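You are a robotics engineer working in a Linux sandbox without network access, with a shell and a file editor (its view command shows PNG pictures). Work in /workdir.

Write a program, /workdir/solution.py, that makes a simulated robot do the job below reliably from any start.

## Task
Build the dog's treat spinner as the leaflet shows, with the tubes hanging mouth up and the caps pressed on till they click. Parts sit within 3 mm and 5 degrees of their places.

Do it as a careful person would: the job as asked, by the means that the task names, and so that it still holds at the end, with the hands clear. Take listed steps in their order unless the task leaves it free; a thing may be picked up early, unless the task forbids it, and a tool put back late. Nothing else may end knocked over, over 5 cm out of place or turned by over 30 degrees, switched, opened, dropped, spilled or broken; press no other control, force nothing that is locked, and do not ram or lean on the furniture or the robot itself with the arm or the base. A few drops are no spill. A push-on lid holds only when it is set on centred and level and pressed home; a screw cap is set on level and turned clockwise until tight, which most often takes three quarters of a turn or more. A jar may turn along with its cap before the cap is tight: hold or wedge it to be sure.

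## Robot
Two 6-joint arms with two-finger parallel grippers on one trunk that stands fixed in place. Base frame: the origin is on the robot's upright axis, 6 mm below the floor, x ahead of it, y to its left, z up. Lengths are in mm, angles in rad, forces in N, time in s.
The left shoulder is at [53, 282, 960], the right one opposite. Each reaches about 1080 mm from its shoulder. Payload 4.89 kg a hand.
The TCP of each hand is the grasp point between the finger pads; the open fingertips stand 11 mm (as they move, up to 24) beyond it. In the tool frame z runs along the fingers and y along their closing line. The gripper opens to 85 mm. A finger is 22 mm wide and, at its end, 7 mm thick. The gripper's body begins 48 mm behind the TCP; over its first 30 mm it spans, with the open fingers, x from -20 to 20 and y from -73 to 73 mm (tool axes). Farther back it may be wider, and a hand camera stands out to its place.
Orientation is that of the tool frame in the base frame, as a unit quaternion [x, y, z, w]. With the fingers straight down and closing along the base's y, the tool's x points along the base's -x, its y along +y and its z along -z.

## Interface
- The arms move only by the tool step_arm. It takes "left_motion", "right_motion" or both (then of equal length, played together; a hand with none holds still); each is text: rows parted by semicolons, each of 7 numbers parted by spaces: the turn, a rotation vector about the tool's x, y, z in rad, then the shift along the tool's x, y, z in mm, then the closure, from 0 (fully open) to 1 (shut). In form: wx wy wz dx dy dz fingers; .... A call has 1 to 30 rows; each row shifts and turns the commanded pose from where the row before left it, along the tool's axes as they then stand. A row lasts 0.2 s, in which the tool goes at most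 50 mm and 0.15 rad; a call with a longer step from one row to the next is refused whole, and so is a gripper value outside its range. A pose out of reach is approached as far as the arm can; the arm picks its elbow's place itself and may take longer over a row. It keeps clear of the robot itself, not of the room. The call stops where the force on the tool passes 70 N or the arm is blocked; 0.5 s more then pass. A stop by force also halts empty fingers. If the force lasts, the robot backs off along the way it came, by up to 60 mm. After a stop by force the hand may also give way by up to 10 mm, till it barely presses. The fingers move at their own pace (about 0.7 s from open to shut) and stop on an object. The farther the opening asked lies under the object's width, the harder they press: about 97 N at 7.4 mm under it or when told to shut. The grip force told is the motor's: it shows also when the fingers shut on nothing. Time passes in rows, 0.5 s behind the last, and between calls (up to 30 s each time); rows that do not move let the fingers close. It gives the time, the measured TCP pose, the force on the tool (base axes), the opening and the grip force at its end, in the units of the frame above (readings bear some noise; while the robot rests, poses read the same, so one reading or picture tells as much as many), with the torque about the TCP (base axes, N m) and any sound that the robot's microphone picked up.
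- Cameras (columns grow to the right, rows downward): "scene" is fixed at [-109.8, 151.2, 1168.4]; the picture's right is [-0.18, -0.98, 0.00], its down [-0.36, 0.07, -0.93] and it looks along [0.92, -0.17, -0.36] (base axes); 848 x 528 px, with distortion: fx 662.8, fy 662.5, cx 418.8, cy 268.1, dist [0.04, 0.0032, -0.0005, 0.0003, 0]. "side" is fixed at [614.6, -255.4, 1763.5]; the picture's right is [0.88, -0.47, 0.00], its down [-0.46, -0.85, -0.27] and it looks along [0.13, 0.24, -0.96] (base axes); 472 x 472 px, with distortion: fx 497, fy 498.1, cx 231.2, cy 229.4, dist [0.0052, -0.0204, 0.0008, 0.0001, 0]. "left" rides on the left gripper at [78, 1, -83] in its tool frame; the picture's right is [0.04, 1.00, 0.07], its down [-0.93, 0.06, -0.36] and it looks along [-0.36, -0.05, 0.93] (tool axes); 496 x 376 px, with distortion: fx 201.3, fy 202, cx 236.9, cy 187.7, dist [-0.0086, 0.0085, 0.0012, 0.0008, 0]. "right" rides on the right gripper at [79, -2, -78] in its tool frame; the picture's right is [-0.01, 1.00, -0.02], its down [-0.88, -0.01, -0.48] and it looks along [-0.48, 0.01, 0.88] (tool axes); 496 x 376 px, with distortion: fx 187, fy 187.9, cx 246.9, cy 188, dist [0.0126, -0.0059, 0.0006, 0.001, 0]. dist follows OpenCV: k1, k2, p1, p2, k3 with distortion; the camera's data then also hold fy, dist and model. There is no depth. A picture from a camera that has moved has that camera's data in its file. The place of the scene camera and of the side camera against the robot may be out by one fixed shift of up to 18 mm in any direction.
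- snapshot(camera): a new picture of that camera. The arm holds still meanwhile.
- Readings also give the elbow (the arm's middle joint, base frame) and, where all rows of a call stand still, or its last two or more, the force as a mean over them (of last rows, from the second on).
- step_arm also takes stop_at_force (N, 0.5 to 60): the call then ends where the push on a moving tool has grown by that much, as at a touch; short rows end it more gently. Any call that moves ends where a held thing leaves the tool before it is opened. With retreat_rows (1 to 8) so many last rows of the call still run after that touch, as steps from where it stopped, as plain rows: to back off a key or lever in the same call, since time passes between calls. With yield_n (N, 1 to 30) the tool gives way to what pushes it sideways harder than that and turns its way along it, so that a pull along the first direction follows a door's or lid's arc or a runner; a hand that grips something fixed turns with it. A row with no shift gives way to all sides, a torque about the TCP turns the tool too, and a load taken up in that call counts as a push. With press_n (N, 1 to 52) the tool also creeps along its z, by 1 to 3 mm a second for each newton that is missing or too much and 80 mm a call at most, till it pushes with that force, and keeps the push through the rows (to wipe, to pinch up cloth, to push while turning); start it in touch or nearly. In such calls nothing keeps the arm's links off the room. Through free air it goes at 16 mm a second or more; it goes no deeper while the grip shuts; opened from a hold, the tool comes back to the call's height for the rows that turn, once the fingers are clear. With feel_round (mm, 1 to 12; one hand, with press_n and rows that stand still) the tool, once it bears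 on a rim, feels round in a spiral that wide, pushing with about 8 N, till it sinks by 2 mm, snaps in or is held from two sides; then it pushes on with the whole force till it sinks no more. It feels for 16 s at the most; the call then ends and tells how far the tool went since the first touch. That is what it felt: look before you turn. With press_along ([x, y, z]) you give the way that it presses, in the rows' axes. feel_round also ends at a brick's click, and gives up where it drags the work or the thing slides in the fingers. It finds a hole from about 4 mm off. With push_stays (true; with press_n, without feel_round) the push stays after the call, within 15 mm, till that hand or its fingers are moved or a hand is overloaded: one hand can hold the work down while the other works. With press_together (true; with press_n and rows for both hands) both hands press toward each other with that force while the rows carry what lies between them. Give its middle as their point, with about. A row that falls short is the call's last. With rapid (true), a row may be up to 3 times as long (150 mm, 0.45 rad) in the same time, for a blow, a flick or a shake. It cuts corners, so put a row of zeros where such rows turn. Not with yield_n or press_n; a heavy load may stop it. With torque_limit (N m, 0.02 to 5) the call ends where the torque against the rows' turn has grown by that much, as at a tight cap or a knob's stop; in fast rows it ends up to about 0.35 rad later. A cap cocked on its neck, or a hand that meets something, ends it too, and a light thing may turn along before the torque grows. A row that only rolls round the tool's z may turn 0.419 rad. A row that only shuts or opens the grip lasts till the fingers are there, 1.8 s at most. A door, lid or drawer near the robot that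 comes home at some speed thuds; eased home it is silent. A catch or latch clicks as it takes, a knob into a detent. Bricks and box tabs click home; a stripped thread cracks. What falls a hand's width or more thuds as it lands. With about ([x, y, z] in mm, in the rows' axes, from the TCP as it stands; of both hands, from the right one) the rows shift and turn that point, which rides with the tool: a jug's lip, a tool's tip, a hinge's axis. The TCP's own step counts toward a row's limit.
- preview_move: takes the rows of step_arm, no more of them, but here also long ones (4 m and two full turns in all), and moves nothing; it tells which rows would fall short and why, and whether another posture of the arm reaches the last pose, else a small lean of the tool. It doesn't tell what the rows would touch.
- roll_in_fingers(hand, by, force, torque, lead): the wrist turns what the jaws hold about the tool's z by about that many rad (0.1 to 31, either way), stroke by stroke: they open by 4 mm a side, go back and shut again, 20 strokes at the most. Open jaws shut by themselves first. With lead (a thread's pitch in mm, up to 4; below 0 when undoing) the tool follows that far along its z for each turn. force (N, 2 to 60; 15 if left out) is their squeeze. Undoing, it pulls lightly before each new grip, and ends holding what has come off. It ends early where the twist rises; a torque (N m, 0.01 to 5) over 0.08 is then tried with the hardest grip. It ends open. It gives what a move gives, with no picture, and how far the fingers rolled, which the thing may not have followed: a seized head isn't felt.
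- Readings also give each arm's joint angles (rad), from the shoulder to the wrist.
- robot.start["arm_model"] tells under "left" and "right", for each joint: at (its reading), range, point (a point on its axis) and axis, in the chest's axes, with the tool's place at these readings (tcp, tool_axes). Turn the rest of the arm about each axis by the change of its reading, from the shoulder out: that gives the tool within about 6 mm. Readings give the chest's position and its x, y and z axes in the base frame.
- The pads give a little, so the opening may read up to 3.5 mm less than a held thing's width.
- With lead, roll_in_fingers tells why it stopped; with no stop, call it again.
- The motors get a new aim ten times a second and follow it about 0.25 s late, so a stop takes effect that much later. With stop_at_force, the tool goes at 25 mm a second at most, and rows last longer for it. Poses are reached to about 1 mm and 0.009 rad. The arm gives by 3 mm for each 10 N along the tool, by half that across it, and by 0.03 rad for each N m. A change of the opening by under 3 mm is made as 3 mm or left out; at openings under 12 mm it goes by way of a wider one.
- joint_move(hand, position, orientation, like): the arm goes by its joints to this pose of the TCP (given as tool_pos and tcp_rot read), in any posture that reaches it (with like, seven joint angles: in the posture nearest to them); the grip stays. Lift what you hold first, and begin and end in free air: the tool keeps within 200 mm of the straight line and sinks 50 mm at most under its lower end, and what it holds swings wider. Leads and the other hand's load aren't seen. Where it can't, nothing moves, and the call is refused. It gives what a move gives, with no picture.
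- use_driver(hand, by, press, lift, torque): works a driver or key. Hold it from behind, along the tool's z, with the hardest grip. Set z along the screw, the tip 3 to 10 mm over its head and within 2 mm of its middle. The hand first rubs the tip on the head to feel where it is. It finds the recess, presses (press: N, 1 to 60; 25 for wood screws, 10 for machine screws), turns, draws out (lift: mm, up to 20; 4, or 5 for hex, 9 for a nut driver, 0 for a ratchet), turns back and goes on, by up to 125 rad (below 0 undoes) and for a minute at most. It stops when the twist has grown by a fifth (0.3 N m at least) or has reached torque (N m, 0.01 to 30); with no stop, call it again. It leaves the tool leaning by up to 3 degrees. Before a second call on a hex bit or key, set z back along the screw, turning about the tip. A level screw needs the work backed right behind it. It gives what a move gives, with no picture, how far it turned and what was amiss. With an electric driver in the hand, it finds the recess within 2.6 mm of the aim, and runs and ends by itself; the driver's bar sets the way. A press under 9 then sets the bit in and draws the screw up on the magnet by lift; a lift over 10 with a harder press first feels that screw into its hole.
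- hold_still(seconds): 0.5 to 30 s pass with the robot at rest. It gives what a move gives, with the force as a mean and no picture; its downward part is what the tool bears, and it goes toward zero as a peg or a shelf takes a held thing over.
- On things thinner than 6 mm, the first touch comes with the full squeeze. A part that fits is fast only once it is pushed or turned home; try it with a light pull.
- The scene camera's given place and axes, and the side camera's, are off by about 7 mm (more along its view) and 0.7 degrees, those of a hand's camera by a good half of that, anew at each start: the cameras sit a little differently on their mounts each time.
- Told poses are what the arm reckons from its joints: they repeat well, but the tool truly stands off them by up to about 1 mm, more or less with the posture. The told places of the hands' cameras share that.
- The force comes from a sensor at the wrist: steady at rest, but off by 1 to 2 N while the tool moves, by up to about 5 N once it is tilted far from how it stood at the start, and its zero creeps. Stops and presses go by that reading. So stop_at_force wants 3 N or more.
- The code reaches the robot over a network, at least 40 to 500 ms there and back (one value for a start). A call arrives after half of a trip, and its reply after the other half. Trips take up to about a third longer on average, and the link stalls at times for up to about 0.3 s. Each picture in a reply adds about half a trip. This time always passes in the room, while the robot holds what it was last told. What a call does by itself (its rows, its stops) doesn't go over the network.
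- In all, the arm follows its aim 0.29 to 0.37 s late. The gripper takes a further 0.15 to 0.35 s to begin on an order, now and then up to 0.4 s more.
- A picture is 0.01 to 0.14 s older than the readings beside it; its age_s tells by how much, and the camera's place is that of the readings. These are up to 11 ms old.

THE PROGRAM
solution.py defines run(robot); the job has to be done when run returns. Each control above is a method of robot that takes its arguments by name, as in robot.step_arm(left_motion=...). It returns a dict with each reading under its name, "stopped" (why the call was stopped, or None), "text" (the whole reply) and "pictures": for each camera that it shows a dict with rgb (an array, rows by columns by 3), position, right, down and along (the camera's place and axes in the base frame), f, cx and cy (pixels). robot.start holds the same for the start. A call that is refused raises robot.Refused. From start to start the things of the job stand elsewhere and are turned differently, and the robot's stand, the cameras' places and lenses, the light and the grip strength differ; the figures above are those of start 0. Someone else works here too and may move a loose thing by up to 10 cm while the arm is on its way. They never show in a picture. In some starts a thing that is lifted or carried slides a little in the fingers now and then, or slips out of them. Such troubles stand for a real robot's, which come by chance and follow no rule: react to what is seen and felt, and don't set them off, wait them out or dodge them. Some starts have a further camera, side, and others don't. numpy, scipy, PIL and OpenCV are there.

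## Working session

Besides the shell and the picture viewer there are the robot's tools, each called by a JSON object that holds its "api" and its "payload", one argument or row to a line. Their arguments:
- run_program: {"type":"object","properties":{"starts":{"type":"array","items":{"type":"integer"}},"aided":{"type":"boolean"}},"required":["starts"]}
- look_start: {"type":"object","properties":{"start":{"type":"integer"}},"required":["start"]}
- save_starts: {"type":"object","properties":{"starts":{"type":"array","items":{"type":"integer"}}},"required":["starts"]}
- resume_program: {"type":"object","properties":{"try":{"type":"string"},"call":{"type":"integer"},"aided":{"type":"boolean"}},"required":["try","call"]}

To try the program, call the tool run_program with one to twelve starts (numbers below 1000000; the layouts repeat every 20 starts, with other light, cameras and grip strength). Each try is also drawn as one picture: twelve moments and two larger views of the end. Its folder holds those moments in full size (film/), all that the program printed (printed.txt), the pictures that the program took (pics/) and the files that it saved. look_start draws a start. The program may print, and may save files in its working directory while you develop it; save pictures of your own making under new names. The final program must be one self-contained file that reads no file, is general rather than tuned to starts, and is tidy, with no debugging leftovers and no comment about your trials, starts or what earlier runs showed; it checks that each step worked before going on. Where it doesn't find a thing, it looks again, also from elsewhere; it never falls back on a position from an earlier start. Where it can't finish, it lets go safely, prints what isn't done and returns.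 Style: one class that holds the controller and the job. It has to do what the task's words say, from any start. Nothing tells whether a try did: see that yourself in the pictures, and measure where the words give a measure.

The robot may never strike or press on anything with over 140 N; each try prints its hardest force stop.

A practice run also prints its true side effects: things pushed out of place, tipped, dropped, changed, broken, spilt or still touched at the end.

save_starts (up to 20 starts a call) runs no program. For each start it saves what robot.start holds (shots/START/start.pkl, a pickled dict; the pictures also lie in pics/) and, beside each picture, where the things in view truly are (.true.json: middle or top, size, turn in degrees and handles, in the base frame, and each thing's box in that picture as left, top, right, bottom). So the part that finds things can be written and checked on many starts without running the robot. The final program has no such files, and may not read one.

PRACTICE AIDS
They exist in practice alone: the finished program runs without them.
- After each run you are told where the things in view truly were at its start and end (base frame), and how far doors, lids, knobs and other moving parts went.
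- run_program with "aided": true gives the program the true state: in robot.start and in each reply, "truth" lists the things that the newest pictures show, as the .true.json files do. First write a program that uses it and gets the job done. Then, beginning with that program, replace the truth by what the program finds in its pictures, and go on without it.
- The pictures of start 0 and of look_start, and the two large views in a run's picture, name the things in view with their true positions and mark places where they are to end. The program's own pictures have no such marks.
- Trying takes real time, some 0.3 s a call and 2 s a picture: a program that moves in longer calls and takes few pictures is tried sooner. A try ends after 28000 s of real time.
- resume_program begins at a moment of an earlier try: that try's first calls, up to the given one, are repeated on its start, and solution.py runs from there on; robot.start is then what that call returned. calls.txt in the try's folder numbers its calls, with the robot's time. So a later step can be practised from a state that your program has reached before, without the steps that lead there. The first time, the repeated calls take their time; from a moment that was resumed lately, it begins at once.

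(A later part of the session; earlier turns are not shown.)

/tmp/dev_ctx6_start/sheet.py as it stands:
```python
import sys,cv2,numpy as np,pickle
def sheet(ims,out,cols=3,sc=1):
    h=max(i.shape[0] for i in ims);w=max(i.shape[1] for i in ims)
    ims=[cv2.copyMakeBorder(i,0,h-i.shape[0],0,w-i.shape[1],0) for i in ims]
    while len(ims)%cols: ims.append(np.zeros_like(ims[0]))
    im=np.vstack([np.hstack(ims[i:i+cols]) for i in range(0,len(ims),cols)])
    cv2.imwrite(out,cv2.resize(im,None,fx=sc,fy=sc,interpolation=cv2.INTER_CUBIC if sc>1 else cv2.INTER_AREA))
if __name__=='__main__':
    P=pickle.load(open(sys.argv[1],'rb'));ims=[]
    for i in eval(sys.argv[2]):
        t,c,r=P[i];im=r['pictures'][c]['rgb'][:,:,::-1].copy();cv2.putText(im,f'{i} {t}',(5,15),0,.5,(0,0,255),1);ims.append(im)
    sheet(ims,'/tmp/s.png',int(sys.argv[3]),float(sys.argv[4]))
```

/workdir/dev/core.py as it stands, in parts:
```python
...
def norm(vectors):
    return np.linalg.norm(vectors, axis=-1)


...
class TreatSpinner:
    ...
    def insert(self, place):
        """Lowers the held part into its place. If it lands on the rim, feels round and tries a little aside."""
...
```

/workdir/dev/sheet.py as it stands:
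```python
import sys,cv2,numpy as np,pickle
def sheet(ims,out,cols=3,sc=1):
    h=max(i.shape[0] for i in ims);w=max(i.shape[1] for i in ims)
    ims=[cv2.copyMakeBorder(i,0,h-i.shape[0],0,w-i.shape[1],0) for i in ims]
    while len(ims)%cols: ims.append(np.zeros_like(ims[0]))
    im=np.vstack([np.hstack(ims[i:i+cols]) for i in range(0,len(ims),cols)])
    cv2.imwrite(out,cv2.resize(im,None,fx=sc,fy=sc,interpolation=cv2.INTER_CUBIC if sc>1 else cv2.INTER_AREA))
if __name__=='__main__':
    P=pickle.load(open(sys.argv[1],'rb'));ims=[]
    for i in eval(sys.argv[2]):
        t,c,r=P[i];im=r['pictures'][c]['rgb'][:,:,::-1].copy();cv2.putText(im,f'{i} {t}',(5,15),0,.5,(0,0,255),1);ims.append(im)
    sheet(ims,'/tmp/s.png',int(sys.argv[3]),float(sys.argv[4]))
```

```bash
cd /workdir && sed -n 675,1135p solution.py
```

```text
def match_leaflet(views, leaflets, step):
    """For each supposed pose of the leaflet, how well its drawings agree with the views, up to 1."""
    page = np.zeros((300, 420), np.float32)
    for darkness, outline in DRAWINGS:
        cv2.fillPoly(page, [np.array(outline) + (210, 0)], darkness)
    spots = grid_over(np.eye(4), (-204, 12), (205, 236), step).reshape(-1, 3)
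    drawn = sample(cv2.GaussianBlur(page, (0, 0), step / 3), spots[:, :2] + (210, 0))
    spots, scores = carry(sheet_of(np.eye(4)), spots), []
    darkness = [cv2.GaussianBlur(1 - view.rgb.min(2), (0, 0), step / 8) for view in views]
    for batch in np.array_split(np.array(leaflets), len(leaflets) * len(spots) // 200000 + 1):
        points = spots @ batch[:, :3, :3].transpose(0, 2, 1) + batch[:, None, :3, 3]
        total, seen_in_all = 0, 0.25 * len(spots)
        for view, dark in zip(views, darkness):
            pixels = project(view, points)
            seen, shown = sample(view.free, pixels) > 0.9, sample(dark, pixels)
            count = seen.sum(1, keepdims=True) + 1e-6
            a, b = (seen * (c - (c * seen).sum(1, keepdims=True) / count) for c in (drawn, shown))
            total = total + count[:, 0] * (a * b).sum(1) / np.sqrt((a * a).sum(1) * (b * b).sum(1) + 1e-3)
            seen_in_all = seen_in_all + count[:, 0]
        scores.append(total / seen_in_all)
    return np.concatenate(scores)


def refine_leaflet(views, leaflet, rise):
    """The best pose of the leaflet near a given one, whose height may be off by rise, and its match."""
    tries = np.random.default_rng(0).normal(size=(120, 4))
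    tries[0] = 0
    for width in (8, 5, 3, 2, 1):
        poses = [leaflet @ make_pose(width * t[:3] * (1, 1, rise / 8), turn(width * t[3] * 0.3 * DEG * Z))
                 for t in tries]
        scores = match_leaflet(views, poses, 7)
        leaflet = poses[scores.argmax()]
    return leaflet, scores.max()


def read_order(view, leaflet):
    """The tubes' colours from left to right in the leaflet's view from above, or None if it isn't clear."""
    patch = grid_over(np.eye(4), (-2, -4), (3, 5), 2).reshape(-1, 3)
    row = PLAN_MIDDLE + np.arange(-3, 4)[:, None, None] * PLAN_PITCH / 2 * X + patch
    best, order = 0.5, None
    for slide in grid_over(np.eye(4), (-8, -8), (9, 9), 2).reshape(-1, 3):
        pixels = project(view, carry(sheet_of(leaflet), row + slide))
        share = {colour: sample(view.maps[colour], pixels).mean(1) for colour in (*TUBE_COLOURS, "green")}
        for colours in permutations(TUBE_COLOURS):
            score = min(share["green"][::2].mean(), *(share[c][2 * i + 1] for i, c in enumerate(colours)))
            if score > best:
                best, order = score, colours
    return order


class Setback(Exception):
    """A step did not go as planned."""


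class TreatSpinner:
    """The controller of both arms and the job that they do."""

    def __init__(self, robot):
        self.robot = robot
        self.readings = robot.start
        self.aim = {hand: self.tool(hand) for hand in HANDS}
        self.aim_known = {hand: False for hand in HANDS}
        self.closure = {hand: 0.0 for hand in HANDS}
        self.camera_mount = {hand: None for hand in HANDS}
        self.camera_fix = {hand: 0 * CAMERA_DOUBT for hand in HANDS}
        self.neutral = {hand: np.ones(3) for hand in HANDS}
        self.scale = 1.0
        self.table = 740.0
        self.table_end = -330.0
        self.leaflet = None
        self.base = None
        self.order = None
        self.loose = []
        self.clutter = []
        self.first_clutter = []
        self.fitted = []
        self.askew = {}
        self.trying = None
        self.failed = []
        self.held = None
        self.place = None
        self.clicked = set()

    # ------------------------------------------------------------------------ moving

    def tool(self, hand):
        rotation = Rotation.from_quat(self.readings[f"{hand}_tcp_rot"]).as_matrix()
        return make_pose(self.readings[f"{hand}_tool_pos"], rotation)

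    def opening(self, hand):
        return self.readings[f"{hand}_grip_width"]

    def force(self, hand):
        return np.array(self.readings[f"{hand}_contact_force"])

    def play(self, hand, poses, **options):
        """Leads the hand through poses, a row each, and tells why it stopped early, if it did."""
        for first in range(0, len(poses), 30):
            rows = []
            for pose in poses[first:first + 30]:
                step = inverse(self.aim[hand]) @ pose
                row = [*turn_vector(step[:3, :3]), *step[:3, 3], self.closure[hand]]
                rows.append(" ".join(f"{value:.6f}" for value in row))
                self.aim[hand] = pose
            try:
                self.readings = self.robot.step_arm(**{f"{hand}_motion": "; ".join(rows)}, **options)
            except self.robot.Refused as refusal:
                self.aim[hand], self.aim_known[hand] = self.tool(hand), False
                raise Setback(f"a move was refused: {refusal}") from refusal
            if any(word in str(self.readings.get("heard")) for word in ("snap", "click")):
                self.clicked.add(self.place)
            if self.readings["stopped"]:
                break
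        disturbed = bool(self.readings["stopped"]) or "press_n" in options
        miss = inverse(self.aim[hand]) @ self.tool(hand)
        share = 0.5 if self.aim_known[hand] and not disturbed and norm(miss[:3, 3]) < 2 else 1.0
        self.aim[hand] = self.aim[hand] @ make_pose(share * miss[:3, 3], turn(share * turn_vector(miss[:3, :3])))
        self.aim_known[hand] = not disturbed
        if self.held and self.opening(self.held.hand) < self.held.width - 7:
            kind, self.held = self.held.part.kind, None
            raise Setback(f"a {kind} slipped out of the fingers")
        return self.readings["stopped"]

    def glide(self, hand, goal, stride=45.0, **options):
        """Moves straight to a pose."""
        return self.play(hand, between(self.aim[hand], goal, stride), **options)

    def set_opening(self, hand, opening):
        """Asks for an opening; the fingers go there with the next move."""
        self.closure[hand] = float(np.clip(1 - opening / FULL_OPENING, 0, 1))

    def furniture(self, snug=False):
        """The table, the leaflet, the counter beyond the table's end and the stands in line with the leaflet.

        These stands show their open backs; with snug, the room under their sheets counts as free.
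        """
        frame = self.leaflet
        return [block(frame, (-410, -490, -90), (1600, 500, 0)),
                block(sheet_of(frame), (-214, -10, -150), (214, SHEET_HEIGHT + 4, 3)),
                block(frame, (-2200, -210, -700), (self.table_end - 3, 700, 345)),
                block(frame, (-2200, -160, 0), (-750, 700, 600)),
                block(sheet_of(frame @ HALF_TURN), (-1500, -10, -22), (-205, SHEET_HEIGHT + 14, 30)) if snug else
                block(frame @ make_pose(-100 * Y, turn(-8 * DEG * X)), (205, 0, 0), (1500, 200, 276))]

    def solids(self, parts, skip=None):
        return [body for part in parts if part is not skip for body in solids_of(part, self.scale)]

    def obstacles(self):
        """What a travelling hand keeps clear of, wherever things may have been moved on the table."""
        layer = block(self.leaflet, (-400, -480, 0), (1600, 0, FLIGHT_LEVEL - 12))
        return self.furniture() + self.clutter + [layer]

    def clearance(self, hand, poses, spheres, bodies, other_arm=True):
        """For each tool pose, the arm's least distance from the solids and the other arm."""
        centres, radii = arm_spheres(hand, np.asarray(poses), spheres)
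        least = np.full(len(centres), 60.0)
        low, high = centres.min((0, 1)), centres.max((0, 1))
        for body in bodies:
            middle = body.pose[:3, 3]
            if norm(middle - np.clip(middle, low, high)) < norm(body.half) + 120:
                least = np.minimum(least, (distance_to(body, centres) - radii).min(1))
        if not other_arm:
            return least
        outline = np.array([(0, 0, -20, 60), (0, 0, -90, 78), (88, 0, -98, 30), (0, 0, -170, 55), (0, 0, -245, 65)])
        other, other_radii = arm_spheres(OTHER[hand], self.tool(OTHER[hand])[None], outline)
        thick = radii > 10
        apart = norm(centres[:, thick, None] - other[0]) - radii[thick, None] - other_radii
        return np.minimum(least, apart.min((1, 2)) - 15)

    def load_spheres(self, hand):
        """The spheres of the hand as it is, or is about to be, with what it holds."""
        spheres = hand_spheres(self.opening(hand))
        if self.held and self.held.hand == hand:
            return np.vstack([spheres, part_spheres(self.held.part.kind, self.held.in_tool, self.scale)])
        asked = FULL_OPENING * (1 - self.closure[hand])
        return spheres if abs(asked - self.opening(hand)) < 3 else np.vstack([spheres, hand_spheres(asked)])

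    def route(self, hand, goal):
        """The rows of a free way to a pose: straight if possible, else up, across and down."""
        start, spheres, bodies = self.aim[hand], self.load_spheres(hand), self.obstacles()
        at_start, at_goal = self.clearance(hand, [start, goal], spheres, bodies)
        back = -self.leaflet[:3, 1]
        detours = sorted(product((0, 15, 35, 70, 110, 160, 220), (0, 50, 100, 170, 280)), key=sum)
        for margin, detour, long_way in product((11, 5), [None] + detours, (False, True)):
            if detour is None:
                legs = [(start, goal, long_way)]
            else:
                level = max(start[2, 3], goal[2, 3]) + detour[0]
                out, home = (shifted(pose, (level - pose[2, 3]) * Z + detour[1] * back) for pose in (start, goal))
                legs = [(start, out, False), (out, home, long_way), (home, goal, False)]
            legs = [leg for leg in legs if leg[2] or sum(pose_gap(*leg[:2])) > 1e-3] or legs[:1]
            way = np.array([start] + [pose for a, b, long in legs for pose in between(a, b, 20, long)])
            arm = posture(hand, way)
            if arm.strain.max() > max(1.0, arm.strain[0], arm.strain[-1]) + 0.04 or \
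                    np.abs(np.diff(arm.roll)).max() > 0.6:
                continue
            eased = np.minimum(at_start + 0.1 * norm(way[:, :3, 3] - start[:3, 3]),
                               at_goal + 0.1 * norm(way[:, :3, 3] - goal[:3, 3])) - 3
            if np.all(self.clearance(hand, way, spheres, bodies) >= np.minimum(margin, eased)):
                return [pose for a, b, long in legs for pose in between(a, b, 45, long) + [b]][:-1]
        raise Setback(f"no free way for the {hand} hand")

    def travel(self, hand, goal):
        """Goes to a pose through free air."""
        stopped = self.play(hand, self.route(hand, goal))
        distance, angle = pose_gap(self.tool(hand), goal)
        if stopped or distance > 8 or angle > 4 * DEG:
            raise Setback(f"the {hand} hand fell short by {distance:.0f} mm ({stopped})")

    def travel_to_best(self, hand, poses, costs, margin):
        """Goes to the cheapest of the poses that is in reach and has this much room."""
        poses = np.array(poses)
        strain = posture(hand, poses).strain
        ranked = [i for i in np.argsort(np.array(costs) + 0.3 * strain) if strain[i] < 0.9]
        spheres, bodies, failures = self.load_spheres(hand), self.obstacles(), 0
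        for first in range(0, len(ranked), 40):
            batch = poses[ranked[first:first + 40]]
            for pose in batch[self.clearance(hand, batch, spheres, bodies) >= margin][:2]:
                try:
                    return self.travel(hand, pose)
                except Setback:
                    failures += 1
                    if failures > 4:
                        raise
        raise Setback(f"no room for the {hand} hand")

    def park(self, hand, work=(0, 0, 0)):
        """Takes the hand out of the way of the other, which is about to work at a point."""
        aside = 470 if SIDE[hand] * work[1] < 200 else 750
        best = np.array([400, SIDE[hand] * aside, self.table + 340])
        spots = [best + (x, -SIDE[hand] * y, z) for x, y, z in product((-70, 0, 70), (0, 70, 140, 220), (0, 80))]
        if min(norm(self.tool(hand)[:3, 3] - spot) for spot in spots) > 6:
            self.travel_to_best(hand, [make_pose(spot, DOWN) for spot in spots], norm(spots - best) / 100, 45)

    def face(self, hand, target, distance, twist=0.0, swing=(0, 0, 0)):
        """Points the hand's camera at a target, as near to the given distance and attitude as it can."""
        poses, costs = [], []
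        for more_twist, lean_x, lean_y in product(np.arange(-90, 91, 30) * DEG, np.arange(-30, 31, 15) * DEG,
                                                  np.arange(-45, 16, 15) * DEG):
            rotation = hand_rotation(twist + more_twist, np.add(swing, (lean_x, lean_y, 0)))
            for farther in (0, 35, 80, 140):
                poses.append(make_pose(target - rotation @ (CAMERA_PLACE + (distance + farther) * FREE_RAY), rotation))
                costs.append(0.5 * abs(more_twist) + np.hypot(lean_x, lean_y) + farther / 160)
        self.travel_to_best(hand, poses, costs, 15)

    # ------------------------------------------------------------------------ seeing

    def look(self, hand):
        """A new picture from a hand's camera."""
        return self.prepare(hand, self.robot.snapshot(camera=hand)["pictures"][hand])

    def prepare(self, hand, picture):
        view = make_view(hand, picture)
        correct_view(view, self.camera_fix[hand])
        if self.camera_mount[hand] is None:
            self.camera_mount[hand] = inverse(self.tool(hand)) @ view.told
        view.tool = view.told @ inverse(self.camera_mount[hand])
        arms = [arm_spheres(name, self.tool(name)[None], self.load_spheres(name)) for name in HANDS]
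        centres, radii = np.vstack([arm[0][0] for arm in arms]), np.hstack([arm[1] for arm in arms])
        apart = norm(centres - view.told[:3, 3]) > radii + 38
        view.robot = centres[apart], radii[apart]
        mask_robot(view)
        neutral = neutral_colour(view, None if self.leaflet is None else self.work_area(0, 15).reshape(-1, 3))
        if neutral is not None:
            self.neutral[hand] = neutral
        find_colours(view, self.neutral[hand])
        return view

    def work_area(self, height, step):
        """A grid at a height over the part of the table that the arms reach."""
        return grid_over(shifted(self.leaflet, height * Z), (-400, -485), (760, 30), step)

    def seat(self, kind, index):
        """The pose of a part in the finished spinner, counted from the left."""
        top = SIZE["base"][2] / 2 - SOCKET[2] + SIZE["post"][2]
        height = {"post": top - SIZE["post"][2] / 2, "tube": top - SLOT_DEPTH + PIN_RADIUS - PIN_HEIGHT,
                  "cap": top - CAP_OVERLAP + SIZE["cap"][2] / 2}[kind]
        along = (index - (1 if kind == "tube" else 1.5)) * PITCH
        return self.base.pose @ make_pose(self.scale * np.array([along, 0, height]))

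    def seated(self, kind, index):
        return make_part(kind, self.seat(kind, index), self.order[index] if kind == "tube" else None)

    def assembly(self, without=None):
        return [self.base] + [self.seated(*place) for place in self.fitted if place != without]

    def find_base(self, views):
        """The empty base, roughly, wherever it lies ahead of the robot."""
        grid = grid_over(make_pose((self.table + SIZE["base"][2]) * Z), (300, -700), (1300, 700), 5)
        fill = filled(views, "wood", grid)
        fits = [fit_edges(views, [make_part("base", shifted(pose, -SIZE["base"] * Z / 2))], scale,
                          (9, 9, 8), (0, 0, 2), grow=0.03, fixes=self.camera_fix)
                for scale in (0.96, 1.04) for pose in find_rectangles(fill, grid, SIZE["base"][:2] * scale, 3, 0.2)]
        best = max(fits, key=lambda fit: fit.support, default=None)
        return best if best and best.support > 0.4 else None

    def find_leaflet(self, views):
        """The leaflet, which stands somewhere behind the base and faces the robot."""
        foot = np.array([*self.base.pose[:2, 3], self.table])
        frames = [make_pose(foot, turn(yaw * DEG * Z)) for yaw in range(-150, -29, 6)]
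        poses = [make_pose(spot, frame[:3, :3]) for frame in frames
                 for spot in grid_over(frame, (-400, 120), (200, 440), 12).reshape(-1, 3)]
        scores = match_leaflet(views, poses, 22)
        leaflet, match = max((refine_leaflet(views, poses[i], 4) for i in np.argsort(-scores)[:3]),
                             key=lambda found: found[1])
        return leaflet if match > 0.5 else None

    def survey(self):
        """Finds the base and the leaflet from high above the table."""
        for x, y, lean in ((610, 0, 20), (520, 0, 12), (680, -110, 25), (680, 90, 25)):
            for hand in sorted(HANDS, key=lambda name: SIDE[name] * (self.aim[name][1, 3] - y)):
                high = shifted(self.aim[hand], max(1075 - self.aim[hand][2, 3], 0) * Z)
                goal = make_pose((x, y + 170 * SIDE[hand], 1075), hand_rotation(0, -lean * DEG * Y))
                self.play(hand, between(self.aim[hand], high) + between(high, goal))
            views = [self.look(hand) for hand in HANDS]
            found = self.find_base(views)
            if found:
                self.take_base(found)
                self.leaflet = self.find_leaflet(views)
                if self.leaflet is not None:
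                    return
        raise Setback("the base and the leaflet were not found")

    def take_base(self, fit):
        self.base, self.scale = make_part("base", fit.pose), fit.scale
        self.table = fit.pose[2, 3] - SIZE["base"][2] * fit.scale / 2

    def circle(self, hand, target, count):
        """Pictures of a spot from several sides."""
        side, views = SIDE[hand], []
        self.park(OTHER[hand])
        for distance, twist, swing in ((290, 0, (0, -35)), (290, 0, (-35, 0)), (240, 0, (0, 0)), (230, -90, (-40, 0)),
                                       (240, -75, (0, -10)), (240, 80, (0, -10)))[:count]:
            self.face(hand, target + 16 * Z, distance, side * twist * DEG,
                      DEG * np.array([side * swing[0], swing[1], 0]))
            views.append(self.look(hand))
        return views

    def calibrate(self):
        """Measures the base, the kit's scale and the cameras' mounts, and reads the leaflet."""
        self.survey()
        close, wide = [], []
        for hand in HANDS:
            close += self.circle(hand, self.base.pose[:3, 3], 6)
            wide += self.look_over_table(hand, 0)
        views = close + wide
        for shift in (8, 4, 2):
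            fit = fit_edges(views, [self.base], self.scale, [shift] * 3, (0, 0, 1), grow=0.02, fixes=self.camera_fix)
            self.take_base(fit)
            self.camera_fix = fit.fixes
            for view in views:
                correct_view(view, fit.fixes[view.camera])
                mask_robot(view)
        if fit.support < 0.5 or sorted(fit.supports[:len(close)])[1] < 0.35:
            self.camera_fix = {hand: 0 * CAMERA_DOUBT for hand in HANDS}
            raise Setback("the pictures of the base disagree")
        self.leaflet[2, 3] = self.table
        for _ in range(2):
            self.leaflet, _ = refine_leaflet(close, self.leaflet, 0)
        if self.base.pose[:3, 0] @ self.leaflet[:3, 0] < 0:
            self.base.pose = self.base.pose @ HALF_TURN
        orders = [order for order in (read_order(view, self.leaflet) for view in views) if order]
        if len(orders) < 2:
            raise Setback("the leaflet could not be read")
        self.order = max(orders, key=orders.count)
        self.table_end = self.find_table_end(wide)
        self.take_stock(wide)
        self.first_clutter = self.clutter

    def track_base(self, views):
        """Brings the base's pose up to date if it has hardly moved; tells whether that is so."""
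        fit = fit_edges(views, self.assembly(), self.scale, (2, 2, 0), (0, 0, 0.5), self.solids(self.loose))
        if fit.support > 0.45 and fit.count > 25:
            self.base.pose = fit.pose
        return self.base.pose is fit.pose

    def locate_base(self, views):
        """Finds the base again, with all that is mounted on it, wherever it was pushed; tells whether it did."""
        top = self.base.pose @ make_pose(SIZE["base"] * self.scale * Z / 2)
        grid, fits = grid_over(top, (-330, -260), (330, 260), 4), []
        for pose in [top] + find_rectangles(filled(views, "any", grid), grid, SIZE["base"][:2] * self.scale, 3, 0.1):
            move = (pose if pose[:3, 0] @ top[:3, 0] > 0 else pose @ HALF_TURN) @ inverse(top)
            parts = [make_part(part.kind, move @ part.pose, part.colour) for part in self.assembly()]
            fits.append(fit_edges(views, parts, self.scale, (8, 8, 0), (0, 0, 3), self.solids(self.loose)))
        fit = max(fits, key=lambda found: found.support)
        if fit.support > 0.36:
            self.base.pose = fit.pose
        return self.base.pose is fit.pose

    def locate(self, part, view, gripped=False):
        """Brings a loose part's pose up to date; tells whether it lies the way round that was thought."""
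        def fitted(pose, yaw):
            return fit_edges([view], [make_part(part.kind, pose, part.colour)], self.scale, (2, 2, 0), (0, 0, yaw),
                             self.solids(self.loose + self.assembly(), part), masked=not gripped)

        fit, sight = fitted(part.pose, 2.5), carry(inverse(part.pose), view.pose[:3, 3])
        if fit.count < 12:
            return True
        changes = [FLIP] if part.kind != "cap" or abs(sight[2]) > 0.45 * norm(sight) else []
        changes += [make_pose(0, turn(spin * DEG * Z)) for spin in range(12, 180, 12) if part.kind == "tube"]
        best = max([fit] + [fitted(part.pose @ change, 4) for change in changes if not gripped],
                   key=lambda found: found.evidence + (found is fit) * (2 if part.kind == "cap" else 6))
        if best.support < (0.5 if gripped else 0.7) * SURE[part.kind] or pose_gap(best.pose, part.pose)[0] > 6:
            raise Setback(f"a {part.kind} is no longer where it was")
        part.pose = best.pose
        return best is fit

    def fit_held(self, view, in_tool, doubt):
        """Fits the held part, starting from a pose in the tool frame; it can slide and pivot between the pads."""
        part, closing = make_part(self.held.part.kind, view.tool @ in_tool, self.held.part.colour), view.tool[:3, 1]
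        axes = np.array([np.cross(closing, part.pose[:3, 2]), closing, part.pose[:3, 2]]).T
        shift, tilt = (doubt, 0.5, doubt), (0.4, doubt, 2 if part.kind == "tube" else 0.3)
        fit = fit_edges([view], [part], self.scale, shift, tilt, self.solids(self.assembly()), axes, masked=False)
        return Record(in_tool=inverse(view.tool) @ fit.pose, support=fit.support)

    def locate_held(self, view):
        """Brings the held part's pose in the fingers up to date, if it looks different than before."""
        held = self.held
        seen = self.fit_held(view, held.seen.in_tool, 1.5)
        if seen.support < 0.85 * held.seen.support:
            pads = make_pose((fingertip(held.width) - 7) * Z)
            pivots = [pads @ make_pose(0, turn(angle * DEG * Y)) @ inverse(pads) for angle in range(-60, 61, 5)]
            far = max((self.fit_held(view, pivot @ held.seen.in_tool, 4) for pivot in pivots),
                      key=lambda fit: fit.support)
            if far.support > seen.support + 0.12:
                seen = self.fit_held(view, far.in_tool, 3)
        slide = seen.in_tool @ inverse(held.seen.in_tool)
        ends = carry(held.in_tool, np.outer((-0.5, 0.5), SIZE[held.part.kind] * Z))
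        if norm(carry(slide, ends) - ends).max() > 1.8 and seen.support > 0.25:
            held.in_tool, held.seen = slide @ held.in_tool, seen

    def find_mounted(self, place, views):
        """The part as it sits in its place in the spinner, or None if the views show that it isn't there."""
        part = self.seated(*place)
        fit = fit_edges(views, [part], self.scale, (1, 1, 2), (1.5, 1.5, 1.5), self.solids(self.assembly(place)))
        distance, angle = pose_gap(fit.pose, part.pose)
        if fit.count < 20:
            return part
        there = fit.support > 0.7 * SURE[part.kind] and distance < 6 and angle < 8 * DEG
        return make_part(part.kind, fit.pose, part.colour) if there else None

    def inspect(self):
        """Looks at the spinner from several sides, for parts that are gone from their places or sit askew."""
        views = self.circle(nearer_hand(self.base.pose[:3, 3]), self.base.pose[:3, 3] + 30 * Z, 4)
        if not self.locate_base(views):
            raise Setback("the base is not to be seen")
        found = {place: self.find_mounted(place, views) for place in self.fitted}
        bearing = [("post", index) for index in range(4)
                   if any(map(found.get, (("tube", index - 1), ("tube", index), ("cap", index))))]
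        self.fitted = [place for place in self.fitted if found[place] or place in bearing]
        self.askew = {place: found[place] for place in self.fitted if place[0] != "post"
                      and np.greater(pose_gap(found[place].pose, self.seat(*place)), TOLERANCE).any()}
        return views

    def look_over_table(self, hand, aside):
        """Pictures of the hand's half of the table."""
        views = []
        self.park(OTHER[hand])
        for u, v in {"left": ((-260, -250), (-130, -400), (90, -320)),
```

```bash
cd /workdir && sed -n 1430,1733p solution.py
```

```text
                return HANDS[row], poses[index], (length + 8) * way
        raise Setback(f"a {part.kind} lies where no hand gets at it")

    # ------------------------------------------------------------------------ handling

    def lower(self, hand, goal, stride=5.0):
        """Goes down to a pose, unless the hand touches something first; tells how much is left of the way."""
        self.glide(hand, goal, stride, stop_at_force=TOUCH)
        return norm(self.tool(hand)[:3, 3] - goal[:3, 3])

    def rise(self, hand, lift):
        """Goes straight up, and on to flight level."""
        clear = shifted(self.aim[hand], lift * Z)
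        high = self.above(hand, self.aim[hand])
        way = between(self.aim[hand], clear, 12)
        self.play(hand, way + between(clear, high, 25) if high[2, 3] > clear[2, 3] else way)

    def move_fingers(self, hand, opening):
        self.set_opening(hand, opening)
        self.play(hand, [self.aim[hand]] * 2)

    def pick(self, plan):
        """Grips a loose part, unless a closer look on the way down shows it to lie the other way round."""
        hand, part, opening = plan.hand, plan.part, plan.width + 2 * FINGER_GAP[plan.snug]
        before = inverse(part.pose) @ self.before(part.kind, part.pose, plan.grip, opening)
        self.trying = part.pose @ plan.grip
        self.park(OTHER[hand], part.pose[:3, 3])
        self.move_fingers(hand, opening)
        self.travel(hand, self.above(hand, part.pose @ before))
        for height, stride in ((min(LIFT[part.kind], 60), 5), (0, 3)):
            if not self.locate(part, self.look(hand)):
                return self.rise(hand, 35)
            if self.lower(hand, shifted(part.pose @ before, height * Z), stride) > 4:
                raise Setback(f"something is in the way over a {part.kind}")
        if pose_gap(before, plan.grip)[0] > 1 and self.lower(hand, part.pose @ plan.grip, 3) > 4:
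            raise Setback(f"something is in the way beside a {part.kind}")
        self.move_fingers(hand, plan.width - SQUEEZE)
        if not -5 < self.opening(hand) - plan.width < 2.5:
            raise Setback(f"the fingers missed a {part.kind}")
        view = self.look(hand)
        miss = inverse(view.tool) @ part.pose @ plan.grip
        centred = make_pose(miss[:3, 3] * (X + Z), turn(turn_vector(miss[:3, :3]) * Y)) @ inverse(plan.grip)
        part.pose = view.tool @ centred
        self.locate(part, view, gripped=True)
        self.loose = [other for other in self.loose if other is not part]
        self.held = Record(hand=hand, part=part, width=plan.width, in_tool=centred)
        self.held.seen = self.fit_held(view, centred, 1.5)

    def let_go(self):
        """Opens the fingers, takes them away and feels whether they are empty. Gives a picture of what was left."""
        held, self.held = self.held, None
        hand, kind, opening = held.hand, held.part.kind, held.width + 2 * FINGER_GAP[False]
        self.move_fingers(hand, opening)
        before = self.before(kind, self.aim[hand] @ held.in_tool, inverse(held.in_tool), opening)
        if pose_gap(before, self.aim[hand])[0] > 1:
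            self.glide(hand, before, 5)
        self.rise(hand, LIFT[kind])
        view = self.look(hand)
        self.move_fingers(hand, held.width - SQUEEZE)
        if self.opening(hand) > held.width - 7:
            self.held = held
            raise Setback(f"a {kind} clung to a finger")
        return view

    def lay_down(self, pose):
        """Sets the held part on the table."""
        hand, part = self.held.hand, self.held.part
        self.trying = pose @ inverse(self.held.in_tool)
        self.travel(hand, self.above(hand, self.trying))
        self.locate_held(self.look(hand))
        goal = pose @ inverse(self.held.in_tool)
        if self.lower(hand, shifted(goal, 8 * Z)) > 4 or self.lower(hand, shifted(goal, -Z), 1.5) > 6:
            raise Setback(f"something is in the way under a {part.kind}")
        part.pose = pose
        self.loose.append(part)
        self.let_go()

    def push(self, part):
        """Pushes a part into the open with the shut fingers."""
        hand, self.trying, shift = self.plan_push(part)
        self.park(OTHER[hand], part.pose[:3, 3])
        self.move_fingers(hand, 0)
        self.travel(hand, self.above(hand, self.trying))
        if all(self.lower(hand, shifted(self.trying, height * Z)) < 4 for height in (50, 0)):
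            self.glide(hand, shifted(self.aim[hand], shift), 5, stop_at_force=TOUCH)

    def mounting_pose(self, place):
        """The tool pose that puts the held part in its place."""
        held = self.held
        seats, grip = np.array([self.seat(*place), self.seat(*place) @ HALF_TURN]), inverse(held.in_tool)
        poses = seats @ grip
        costs = self.rate_holds(held.hand, held.part, seats, grip, held.width, True) + 1.2 * poses[:, 2, 0].clip(0)
        if not np.isfinite(costs.min()):
            raise Setback(f"a {place[0]} can't be mounted as it is held")
        return poses[np.argmin(costs + [0.05 * pose_gap(pose, self.aim[held.hand])[1] for pose in poses])]

    def line_up(self, place):
        """Brings the held part just over its place, checking the base and the hold on the way."""
        hand, kind, confirmed = self.held.hand, place[0], False
        for _ in range(5):
            self.trying = self.mounting_pose(place)
            self.travel(hand, self.above(hand, self.trying))
            self.locate_held(self.look(hand))
            goal = self.mounting_pose(place)
            self.travel(hand, self.above(hand, goal))
            free = all(self.lower(hand, shifted(goal, height * Z)) < 4 for height in (LIFT[kind], ENTRY[kind] + 7))
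            view = self.look(hand)
            self.locate_held(view)
            in_place = free and (self.track_base([view]) or confirmed)
            distance, angle = pose_gap(goal, self.mounting_pose(place))
            if in_place and distance < 6 and angle < 5 * DEG:
                return self.mounting_pose(place)
            self.rise(hand, LIFT[kind] - ENTRY[kind])
            if not in_place:
                former = self.base.pose
                if not self.locate_base(self.circle(hand, former[:3, 3], 3)):
                    raise Setback("the base is not to be seen")
                confirmed = pose_gap(former, self.base.pose)[0] < 3
        raise Setback(f"the way to the place of a {kind} is not free")

    def insert(self, place):
        """Lowers the held part into its place. If it lands on the rim, feels round and tries a little aside."""
        hand, kind = self.held.hand, place[0]
        for aside in (0 * X, -X, X, -Y, Y):
            goal = shifted(self.line_up(place), self.base.pose[:3, :3] @ (2 * aside))
            self.clicked.discard(place)
            self.glide(hand, shifted(goal, (ENTRY[kind] + 4) * Z))
            for feeling in (False, True):
                if feeling:
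                    self.play(hand, [self.aim[hand]] * 6, press_n=10, feel_round=4,
                              press_along=(-self.aim[hand][2, :3]).tolist())
                self.lower(hand, shifted(self.aim[hand], (goal[2, 3] - 2 - self.aim[hand][2, 3]) * Z), 1.2)
                left = self.tool(hand)[2, 3] - goal[2, 3]
                if place in self.clicked or left < min(ENTRY[kind] - 2.5, 8):
                    return
            self.rise(hand, LIFT[kind])
        raise Setback(f"a {kind} did not go into its place")

    def press(self, place):
        """Presses a cap home from above with the shut fingers, harder each time till it clicks."""
        top = carry(self.seat(*place), SIZE["cap"] * self.scale * Z / 2)
        poses = []
        for twist, lean in product(range(-180, 180, 15), range(-50, 51, 10)):
            rotation = hand_rotation(twist * DEG) @ turn(lean * DEG * Y)
            corner = (-11 * np.sign(round(rotation[2, 0], 2)), 0, fingertip(0))
            poses.append(make_pose(top - rotation @ corner, rotation))
        costs = np.array([self.rate_poses(hand, shifted(poses, 6 * Z), 0, 20) for hand in HANDS])
        costs += [[norm(self.aim[hand][:3, 3] - top) / 1000 + 0.05 * pose_gap(pose, self.aim[hand])[1]
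                   for pose in poses] for hand in HANDS]
        if not np.isfinite(costs.min()):
            raise Setback("a cap is out of reach")
        row, index = np.unravel_index(costs.argmin(), costs.shape)
        hand, on_base = HANDS[row], inverse(self.base.pose) @ poses[index]
        self.trying = poses[index]
        self.park(OTHER[hand])
        self.move_fingers(hand, 0)
        self.travel(hand, self.above(hand, poses[index]))
        for height in (40, 12):
            seen = self.track_base([self.look(hand)])
            if self.lower(hand, shifted(self.base.pose @ on_base, height * Z)) > 4:
                raise Setback("something is in the way over a cap")
        if not seen and not self.track_base([self.look(hand)]):
            raise Setback("the cap to be pressed is not where it was")
        goal = self.base.pose @ on_base
        for push in (30, 56):
            if place not in self.clicked:
                self.glide(hand, shifted(goal, -(3 + 0.5 * push) * Z), 1.2, stop_at_force=push)
                self.glide(hand, shifted(self.aim[hand], (10 + 0.4 * abs(self.force(hand)[2])) * Z), 6)
        self.rise(hand, 20)
        if place not in self.clicked:
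            raise Setback("a cap did not click")

    # ------------------------------------------------------------------------ the job

    def places(self):
        """All places in the leaflet's order. The posts go in toward the left arm, which leans over empty sockets."""
        sockets = sorted(range(4), key=lambda index: index * self.base.pose[:2, 0] @ (-0.3, 1))
        return [*product(["post"], sockets), *product(["tube"], range(3)), *product(["cap"], range(4))]

    def mount(self, place):
        """Brings a part to a place, or a step nearer to it. A part that has fallen on the spinner comes first."""
        wanted, spinner = self.seated(*place), self.solids(self.assembly())
        parts = [part for part in self.loose if (part.kind, part.colour) == (wanted.kind, wanted.colour)]
        if not parts:
            raise Setback(f"no {wanted.colour} {wanted.kind} is to be seen")
        parts = [part for part in parts if part.pose[2, 3] > self.table + 22
                 and min(distance_to(body, part.pose[:3, 3]) for body in spinner) < 25] or parts
        plan = self.plan(parts, place, snug=False) or self.plan(parts, place, snug=True)
        if not plan:
            self.push(parts[0])
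            raise Setback(f"a {wanted.kind} had to be pushed into the open")
        self.pick(plan)
        if not self.held:
            return
        self.rise(plan.hand, LIFT[wanted.kind])
        if plan.layover is not None:
            return self.lay_down(plan.layover)
        self.insert(place)
        self.fitted.append(place)
        if not self.find_mounted(place, [self.let_go()]):
            raise Setback(f"a {wanted.kind} does not seem to sit right")

    def straighten(self, place):
        """Grips a part that sits askew and eases it into its place."""
        part = self.askew.pop(place)
        self.fitted.remove(place)
        try:
            plan = self.plan([part], place, snug=True)
            if not plan or plan.layover is not None:
                raise Setback(f"a {part.kind} sits askew where no hand gets at it")
            self.pick(plan)
            if self.held:
                self.lower(plan.hand, self.mounting_pose(place), 1.2)
                self.let_go()
        finally:
            self.fitted.append(place)

    def put_aside(self):
        """Lays the held part on a free spot of the table."""
        held = self.held
        self.locate_held(self.look(held.hand))
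        for poses in self.free_poses(held.part, FACES[held.part.kind]):
            costs = self.rate_holds(held.hand, held.part, poses, inverse(held.in_tool), held.width, True)
            if np.isfinite(costs.min()):
                return self.lay_down(poses[np.argmin(costs + 3 * (np.arange(len(costs)) // 18))])
        raise Setback(f"there is no free spot for a {held.part.kind}")

    def free_hands(self):
        """Lifts the hands out of the work and empties them."""
        for hand in HANDS:
            depth = self.table + FLIGHT_LEVEL - self.lowest_point(hand, self.aim[hand])
            if depth < 5:
                continue
            if not self.held and self.opening(hand) > 3:
                self.move_fingers(hand, self.opening(hand) + 6)
                self.lower(hand, self.aim[hand] @ make_pose(-30 * Z))
            self.rise(hand, min(depth, 90))
        if self.held:
            self.put_aside()

    def undone(self):
        """The places that are empty or whose cap has not clicked, or else those whose part sits askew."""
        return [place for place in self.places()
                if place not in self.fitted or (place[0] == "cap" and place not in self.clicked)] or list(self.askew)

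    def work(self, setbacks):
        """Goes on with the job from whatever state it is in, till it is done and checked."""
        if self.order is None:
            self.calibrate()
        else:
            self.free_hands()
            self.scan(aside=(0, 30, -30)[setbacks % 3])
        for _ in range(MOST_STEPS):
            if not self.undone():
                self.inspect()
                break
            self.place = self.undone()[0]
            if self.place not in self.fitted:
                self.mount(self.place)
            elif self.place[0] == "cap" and self.place not in self.clicked:
                self.press(self.place)
            else:
                self.straighten(self.place)
            self.trying = None
        if self.undone():
            raise Setback(f"a {self.undone()[0][0]} is not as it should be")
        self.withdraw()

    def withdraw(self):
        """Takes both hands away from the table, as far as there is room."""
        for hand in HANDS:
            with suppress(Setback):
                self.park(hand)

    def give_up(self):
        """Lets go safely, takes the hands away and says what is left to do."""
        with suppress(Setback):
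            self.free_hands()
        with suppress(Setback):
            if self.held:
                self.lower(self.held.hand, shifted(self.aim[self.held.hand], -400 * Z))
                self.let_go()
        self.withdraw()
        print("Not done:", ", ".join(f"{kind} {index + 1}" for kind, index in self.undone()) or "the last check")

    def build(self):
        """Does the job, taking it up again after each setback."""
        setbacks = []
        while setbacks.count(self.place) < MOST_SETBACKS:
            try:
                self.work(len(setbacks))
                return print("The spinner is built.")
            except Setback as setback:
                print(f"Setback: {setback}.")
                setbacks.append(self.place)
                self.failed += [] if self.trying is None else [self.trying]
                self.trying = None
        if self.order is None:
            return print("Not done: no part is mounted.")
        self.give_up()


def run(robot):
    TreatSpinner(robot).build()
```

```bash
cd /workdir && python3 - <<'E'
import sys,glob,cv2,numpy as np
sys.path.insert(0,'dev')
from sheet import sheet
ims=[]
for d in sorted(glob.glob('runs/029*')):
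    P=sorted(glob.glob(d+'/pics/*_left.png'),key=lambda p:int(p.split('/')[-1].split('_')[0]))
    im=cv2.imread(P[2])[::-1,::-1]
    im=cv2.resize(im[70:260,70:330],None,fx=1.55,fy=1.55,interpolation=cv2.INTER_CUBIC);cv2.putText(im,d[-3:],(5,20),0,.7,(0,0,255),2);ims.append(im)
sheet(ims,'/tmp/s.png',4,1)
ims=[]
P=sorted(glob.glob('runs/029_start217/pics/*_left.png'),key=lambda p:int(p.split('/')[-1].split('_')[0]))
for p in P:
    n=int(p.split('/')[-1].split('_')[0])
    if 88<=n<=125:
        im=cv2.imread(p)[::-1,::-1].copy();im=cv2.resize(im,None,fx=.8,fy=.8);cv2.putText(im,str(n),(5,20),0,.7,(0,0,255),2);ims.append(im)
sheet(ims,'/tmp/s2.png',4,1)
E
sed -n '75,104p' runs/029_start217/calls.txt | tr '\n' ';'
```

```text
75 147.2 s step_arm;76 151.2 s step_arm;77 151.3 s snapshot;78 156.1 s step_arm;79 156.2 s snapshot;80 159.9 s step_arm;81 161.4 s step_arm;82 161.5 s snapshot;83 163.9 s step_arm;84 164.9 s step_arm;85 165.0 s snapshot;86 171.4 s step_arm;87 173.5 s step_arm;88 175.0 s step_arm;89 177.3 s step_arm;90 177.4 s snapshot;91 179.1 s step_arm;92 181.5 s step_arm;93 183.3 s step_arm;94 183.4 s snapshot;95 188.2 s step_arm;96 188.2 s snapshot;97 192.0 s step_arm;98 193.5 s step_arm;99 193.6 s snapshot;100 195.9 s step_arm;101 201.4 s step_arm;102 201.5 s snapshot;103 202.4 s step_arm;104 206.9 s step_arm;
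```

View /tmp/s.png

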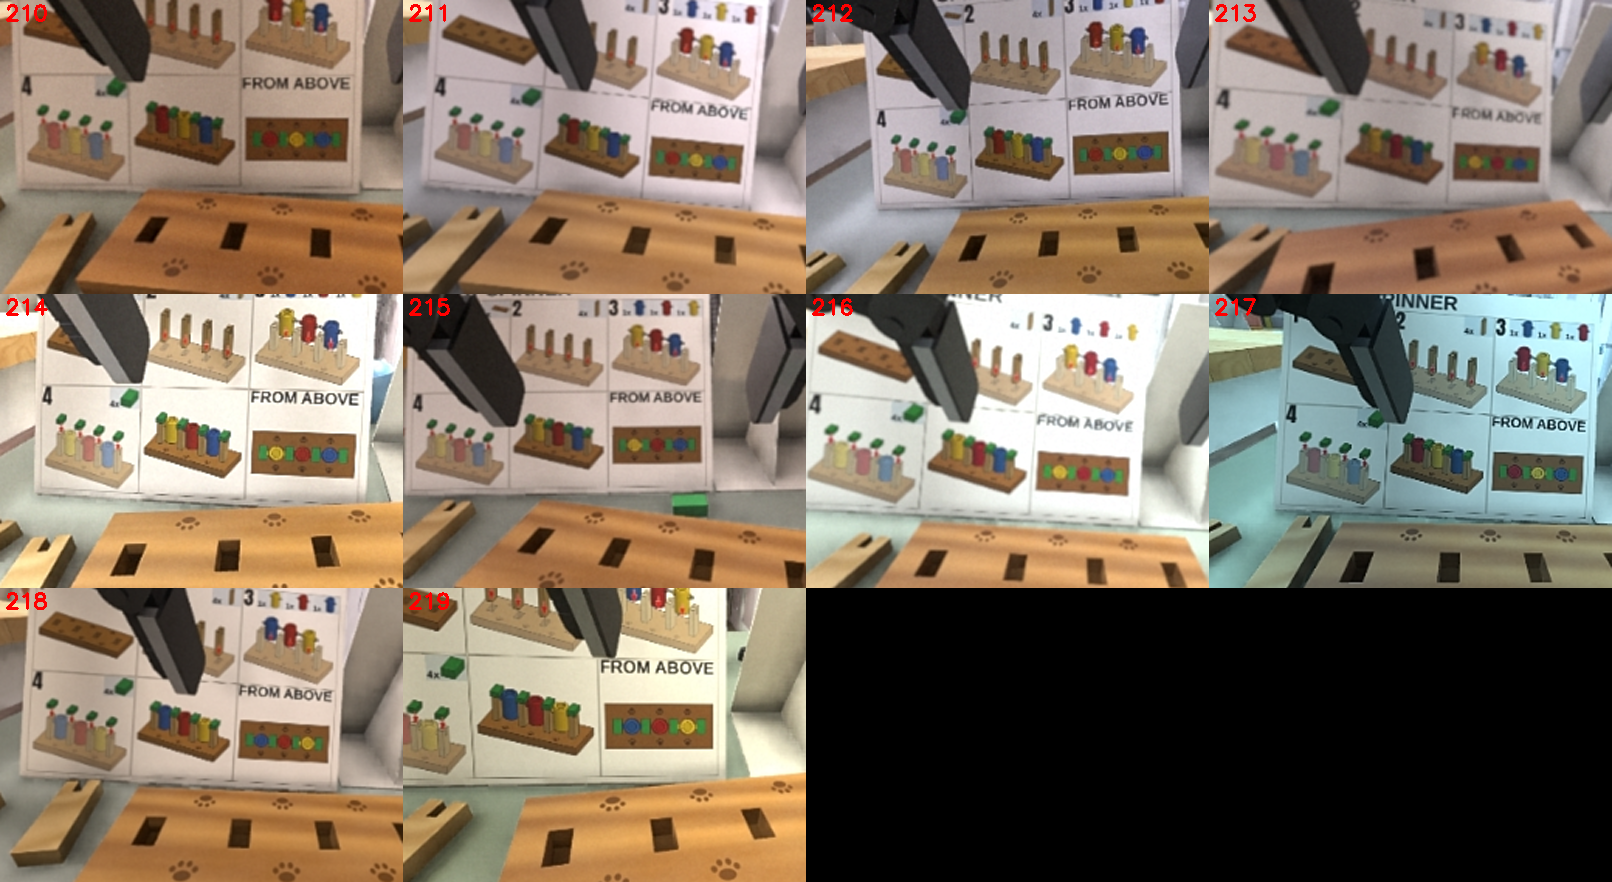

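View /tmp/s2.png

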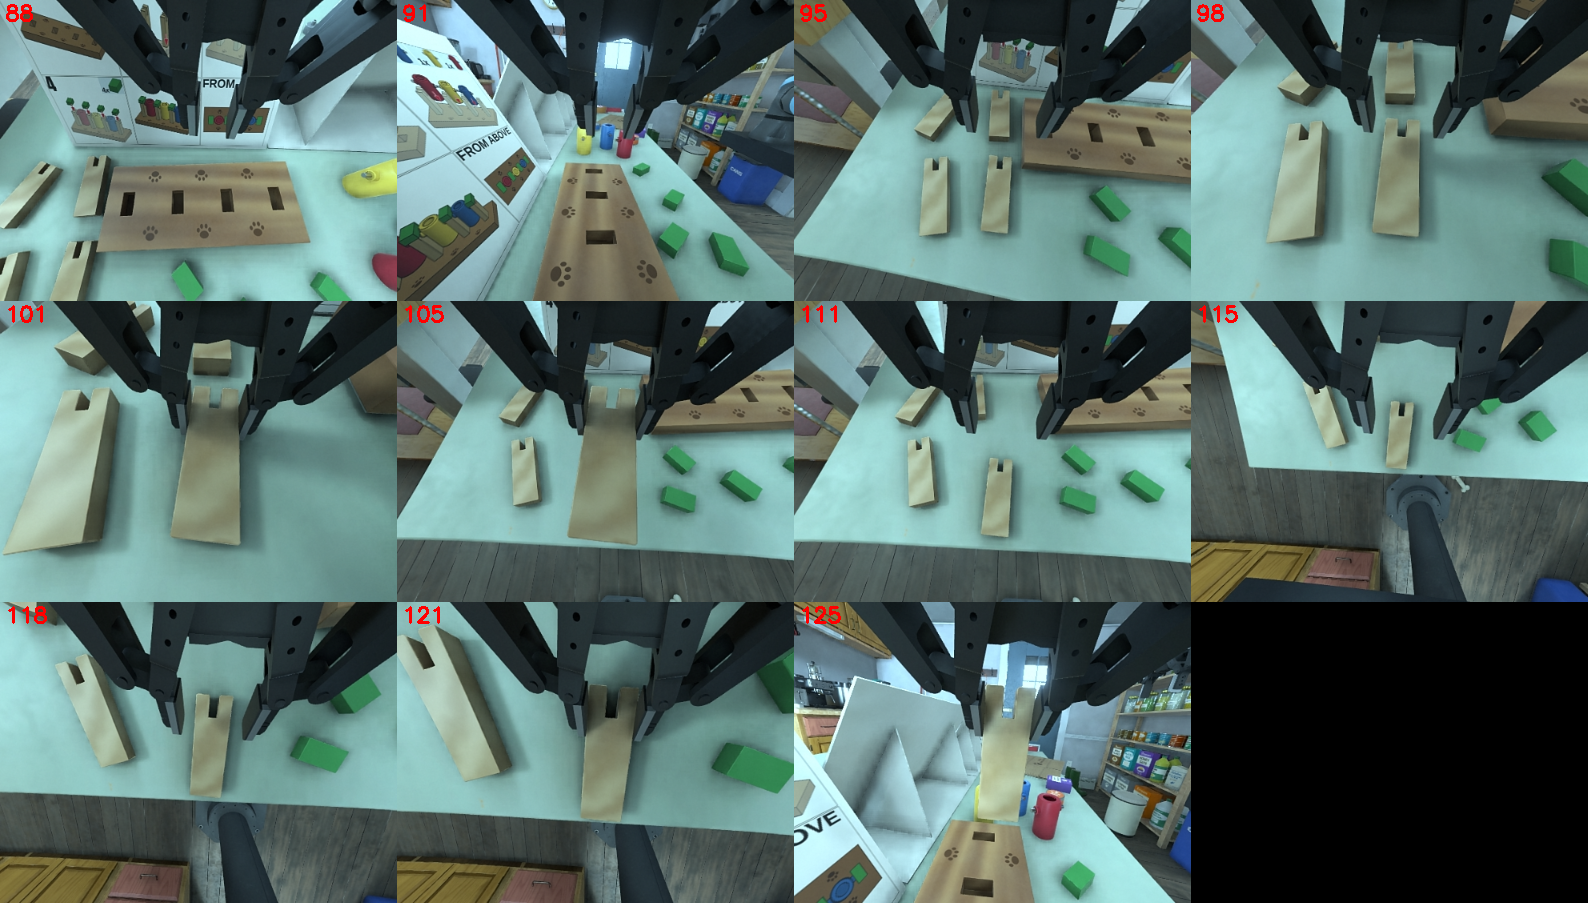

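```bash
cd /workdir && python3 - <<'E'
import sys,glob,cv2,numpy as np
sys.path.insert(0,'dev')
from sheet import sheet
ims=[]
P=sorted(glob.glob('runs/029_start213/pics/*_left.png'),key=lambda p:int(p.split('/')[-1].split('_')[0]))
for p in P:
    n=int(p.split('/')[-1].split('_')[0])
    if 50<=n<=165:
        im=cv2.imread(p)[::-1,::-1].copy();im=cv2.resize(im[60:,60:440],None,fx=.6,fy=.6);cv2.putText(im,str(n),(5,20),0,.6,(0,0,255),2);ims.append(im)
print(len(ims))
sheet(ims[:35],'/tmp/s2.png',7,1)
E
python3 - <<'E'
import numpy as np
D={211:((821,4,760),-91,[(819,-125,816),(820,-39,816),(823,133,816),(822,47,816)],[(822,88,837),(821,4,837),(819,-81,837)],[(822,47,876),(823,133,876),(819,-125,876),(820,-39,876)]),
213:((737,103,762),108,[(775,-14,815),(749,64,815),(698,220,815),(724,142,815)],[(711,182,836),(737,103,836),(763,25,836)],[(749,64,873),(775,-14,873),(724,142,873),(698,220,873)]),
214:((911,32,754),94,[(915,-10,809),(921,-94,809),(908,74,809),(902,159,809)],[(904,118,830),(911,33,830),(918,-52,830)],[(915,-10,868),(902,159,868),(908,74,868),(921,-94,868)]),
215:((705,-48,764),-104,[(695,-86,815),(676,-164,815),(715,-9,815),(734,68,815)],[(724,30,835),(705,-48,835),(686,-124,835)],[(734,68,871),(715,-9,871),(695,-86,871),(676,-164,871)]),
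216:((817,33,748),-89,[(819,-80,796),(818,-5,796),(817,70,796),(816,145,796)],[(817,107,815),(818,32,815),(819,-42,815)],[(817,70,849),(819,-80,849),(818,-5,849),(816,145,849)]),
217:((773,-47,760),-82,[(792,-170,814),(755,76,814),(779,-88,814),(767,-6,814)],[(761,35,835),(773,-47,835),(785,-128,835)],[(779,-88,872),(755,76,872),(767,-6,872),(792,-170,872)]),
218:((806,3,764),-83,[(811,-38,818),(822,-121,818),(801,44,818),(790,127,818)],[(795,85,839),(806,3,839),(816,-80,839)],[(790,127,876),(822,-121,876),(801,44,876),(811,-38,876)]),
219:((808,-23,747),-75,[(840,-143,801),(818,-63,801),(797,17,801),(776,98,801)],[(786,58,821),(808,-23,821),(829,-103,821)],[(776,98,859),(818,-63,859),(797,17,859),(840,-143,859)])}
top=33/2-20+110
H={'post':top-55,'tube':top-22+3.8-17.2,'cap':top-8+9}
for s,(b,yaw,*G) in D.items():
    b=np.array(b,float);G=[np.array(sorted(g,key=lambda p:p[1]),float) for g in G]
    u=G[0][3]-G[0][0];sc=np.linalg.norm(u)/3/80.05;u/=np.linalg.norm(u)
    out=[]
    for k,g in zip(H,G):
        want=b+sc*(np.outer((np.arange(len(g))-(len(g)-1)/2)*80.05,u)+[0,0,H[k]])
        out.append(f'{k} {np.linalg.norm(g-want,axis=1).max():.1f}')
    print(s,f'scale {sc:.3f}',*out)
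E
```

```text
27
211 scale 1.074 post 0.7 tube 2.1 cap 0.6
213 scale 1.026 post 0.9 tube 1.5 cap 1.1
214 scale 1.056 post 1.0 tube 2.0 cap 1.0
215 scale 0.996 post 0.8 tube 1.4 cap 0.7
216 scale 0.937 post 0.8 tube 1.5 cap 0.8
217 scale 1.036 post 0.8 tube 1.7 cap 0.8
218 scale 1.041 post 0.6 tube 1.2 cap 0.5
219 scale 1.038 post 0.9 tube 1.0 cap 0.8
```

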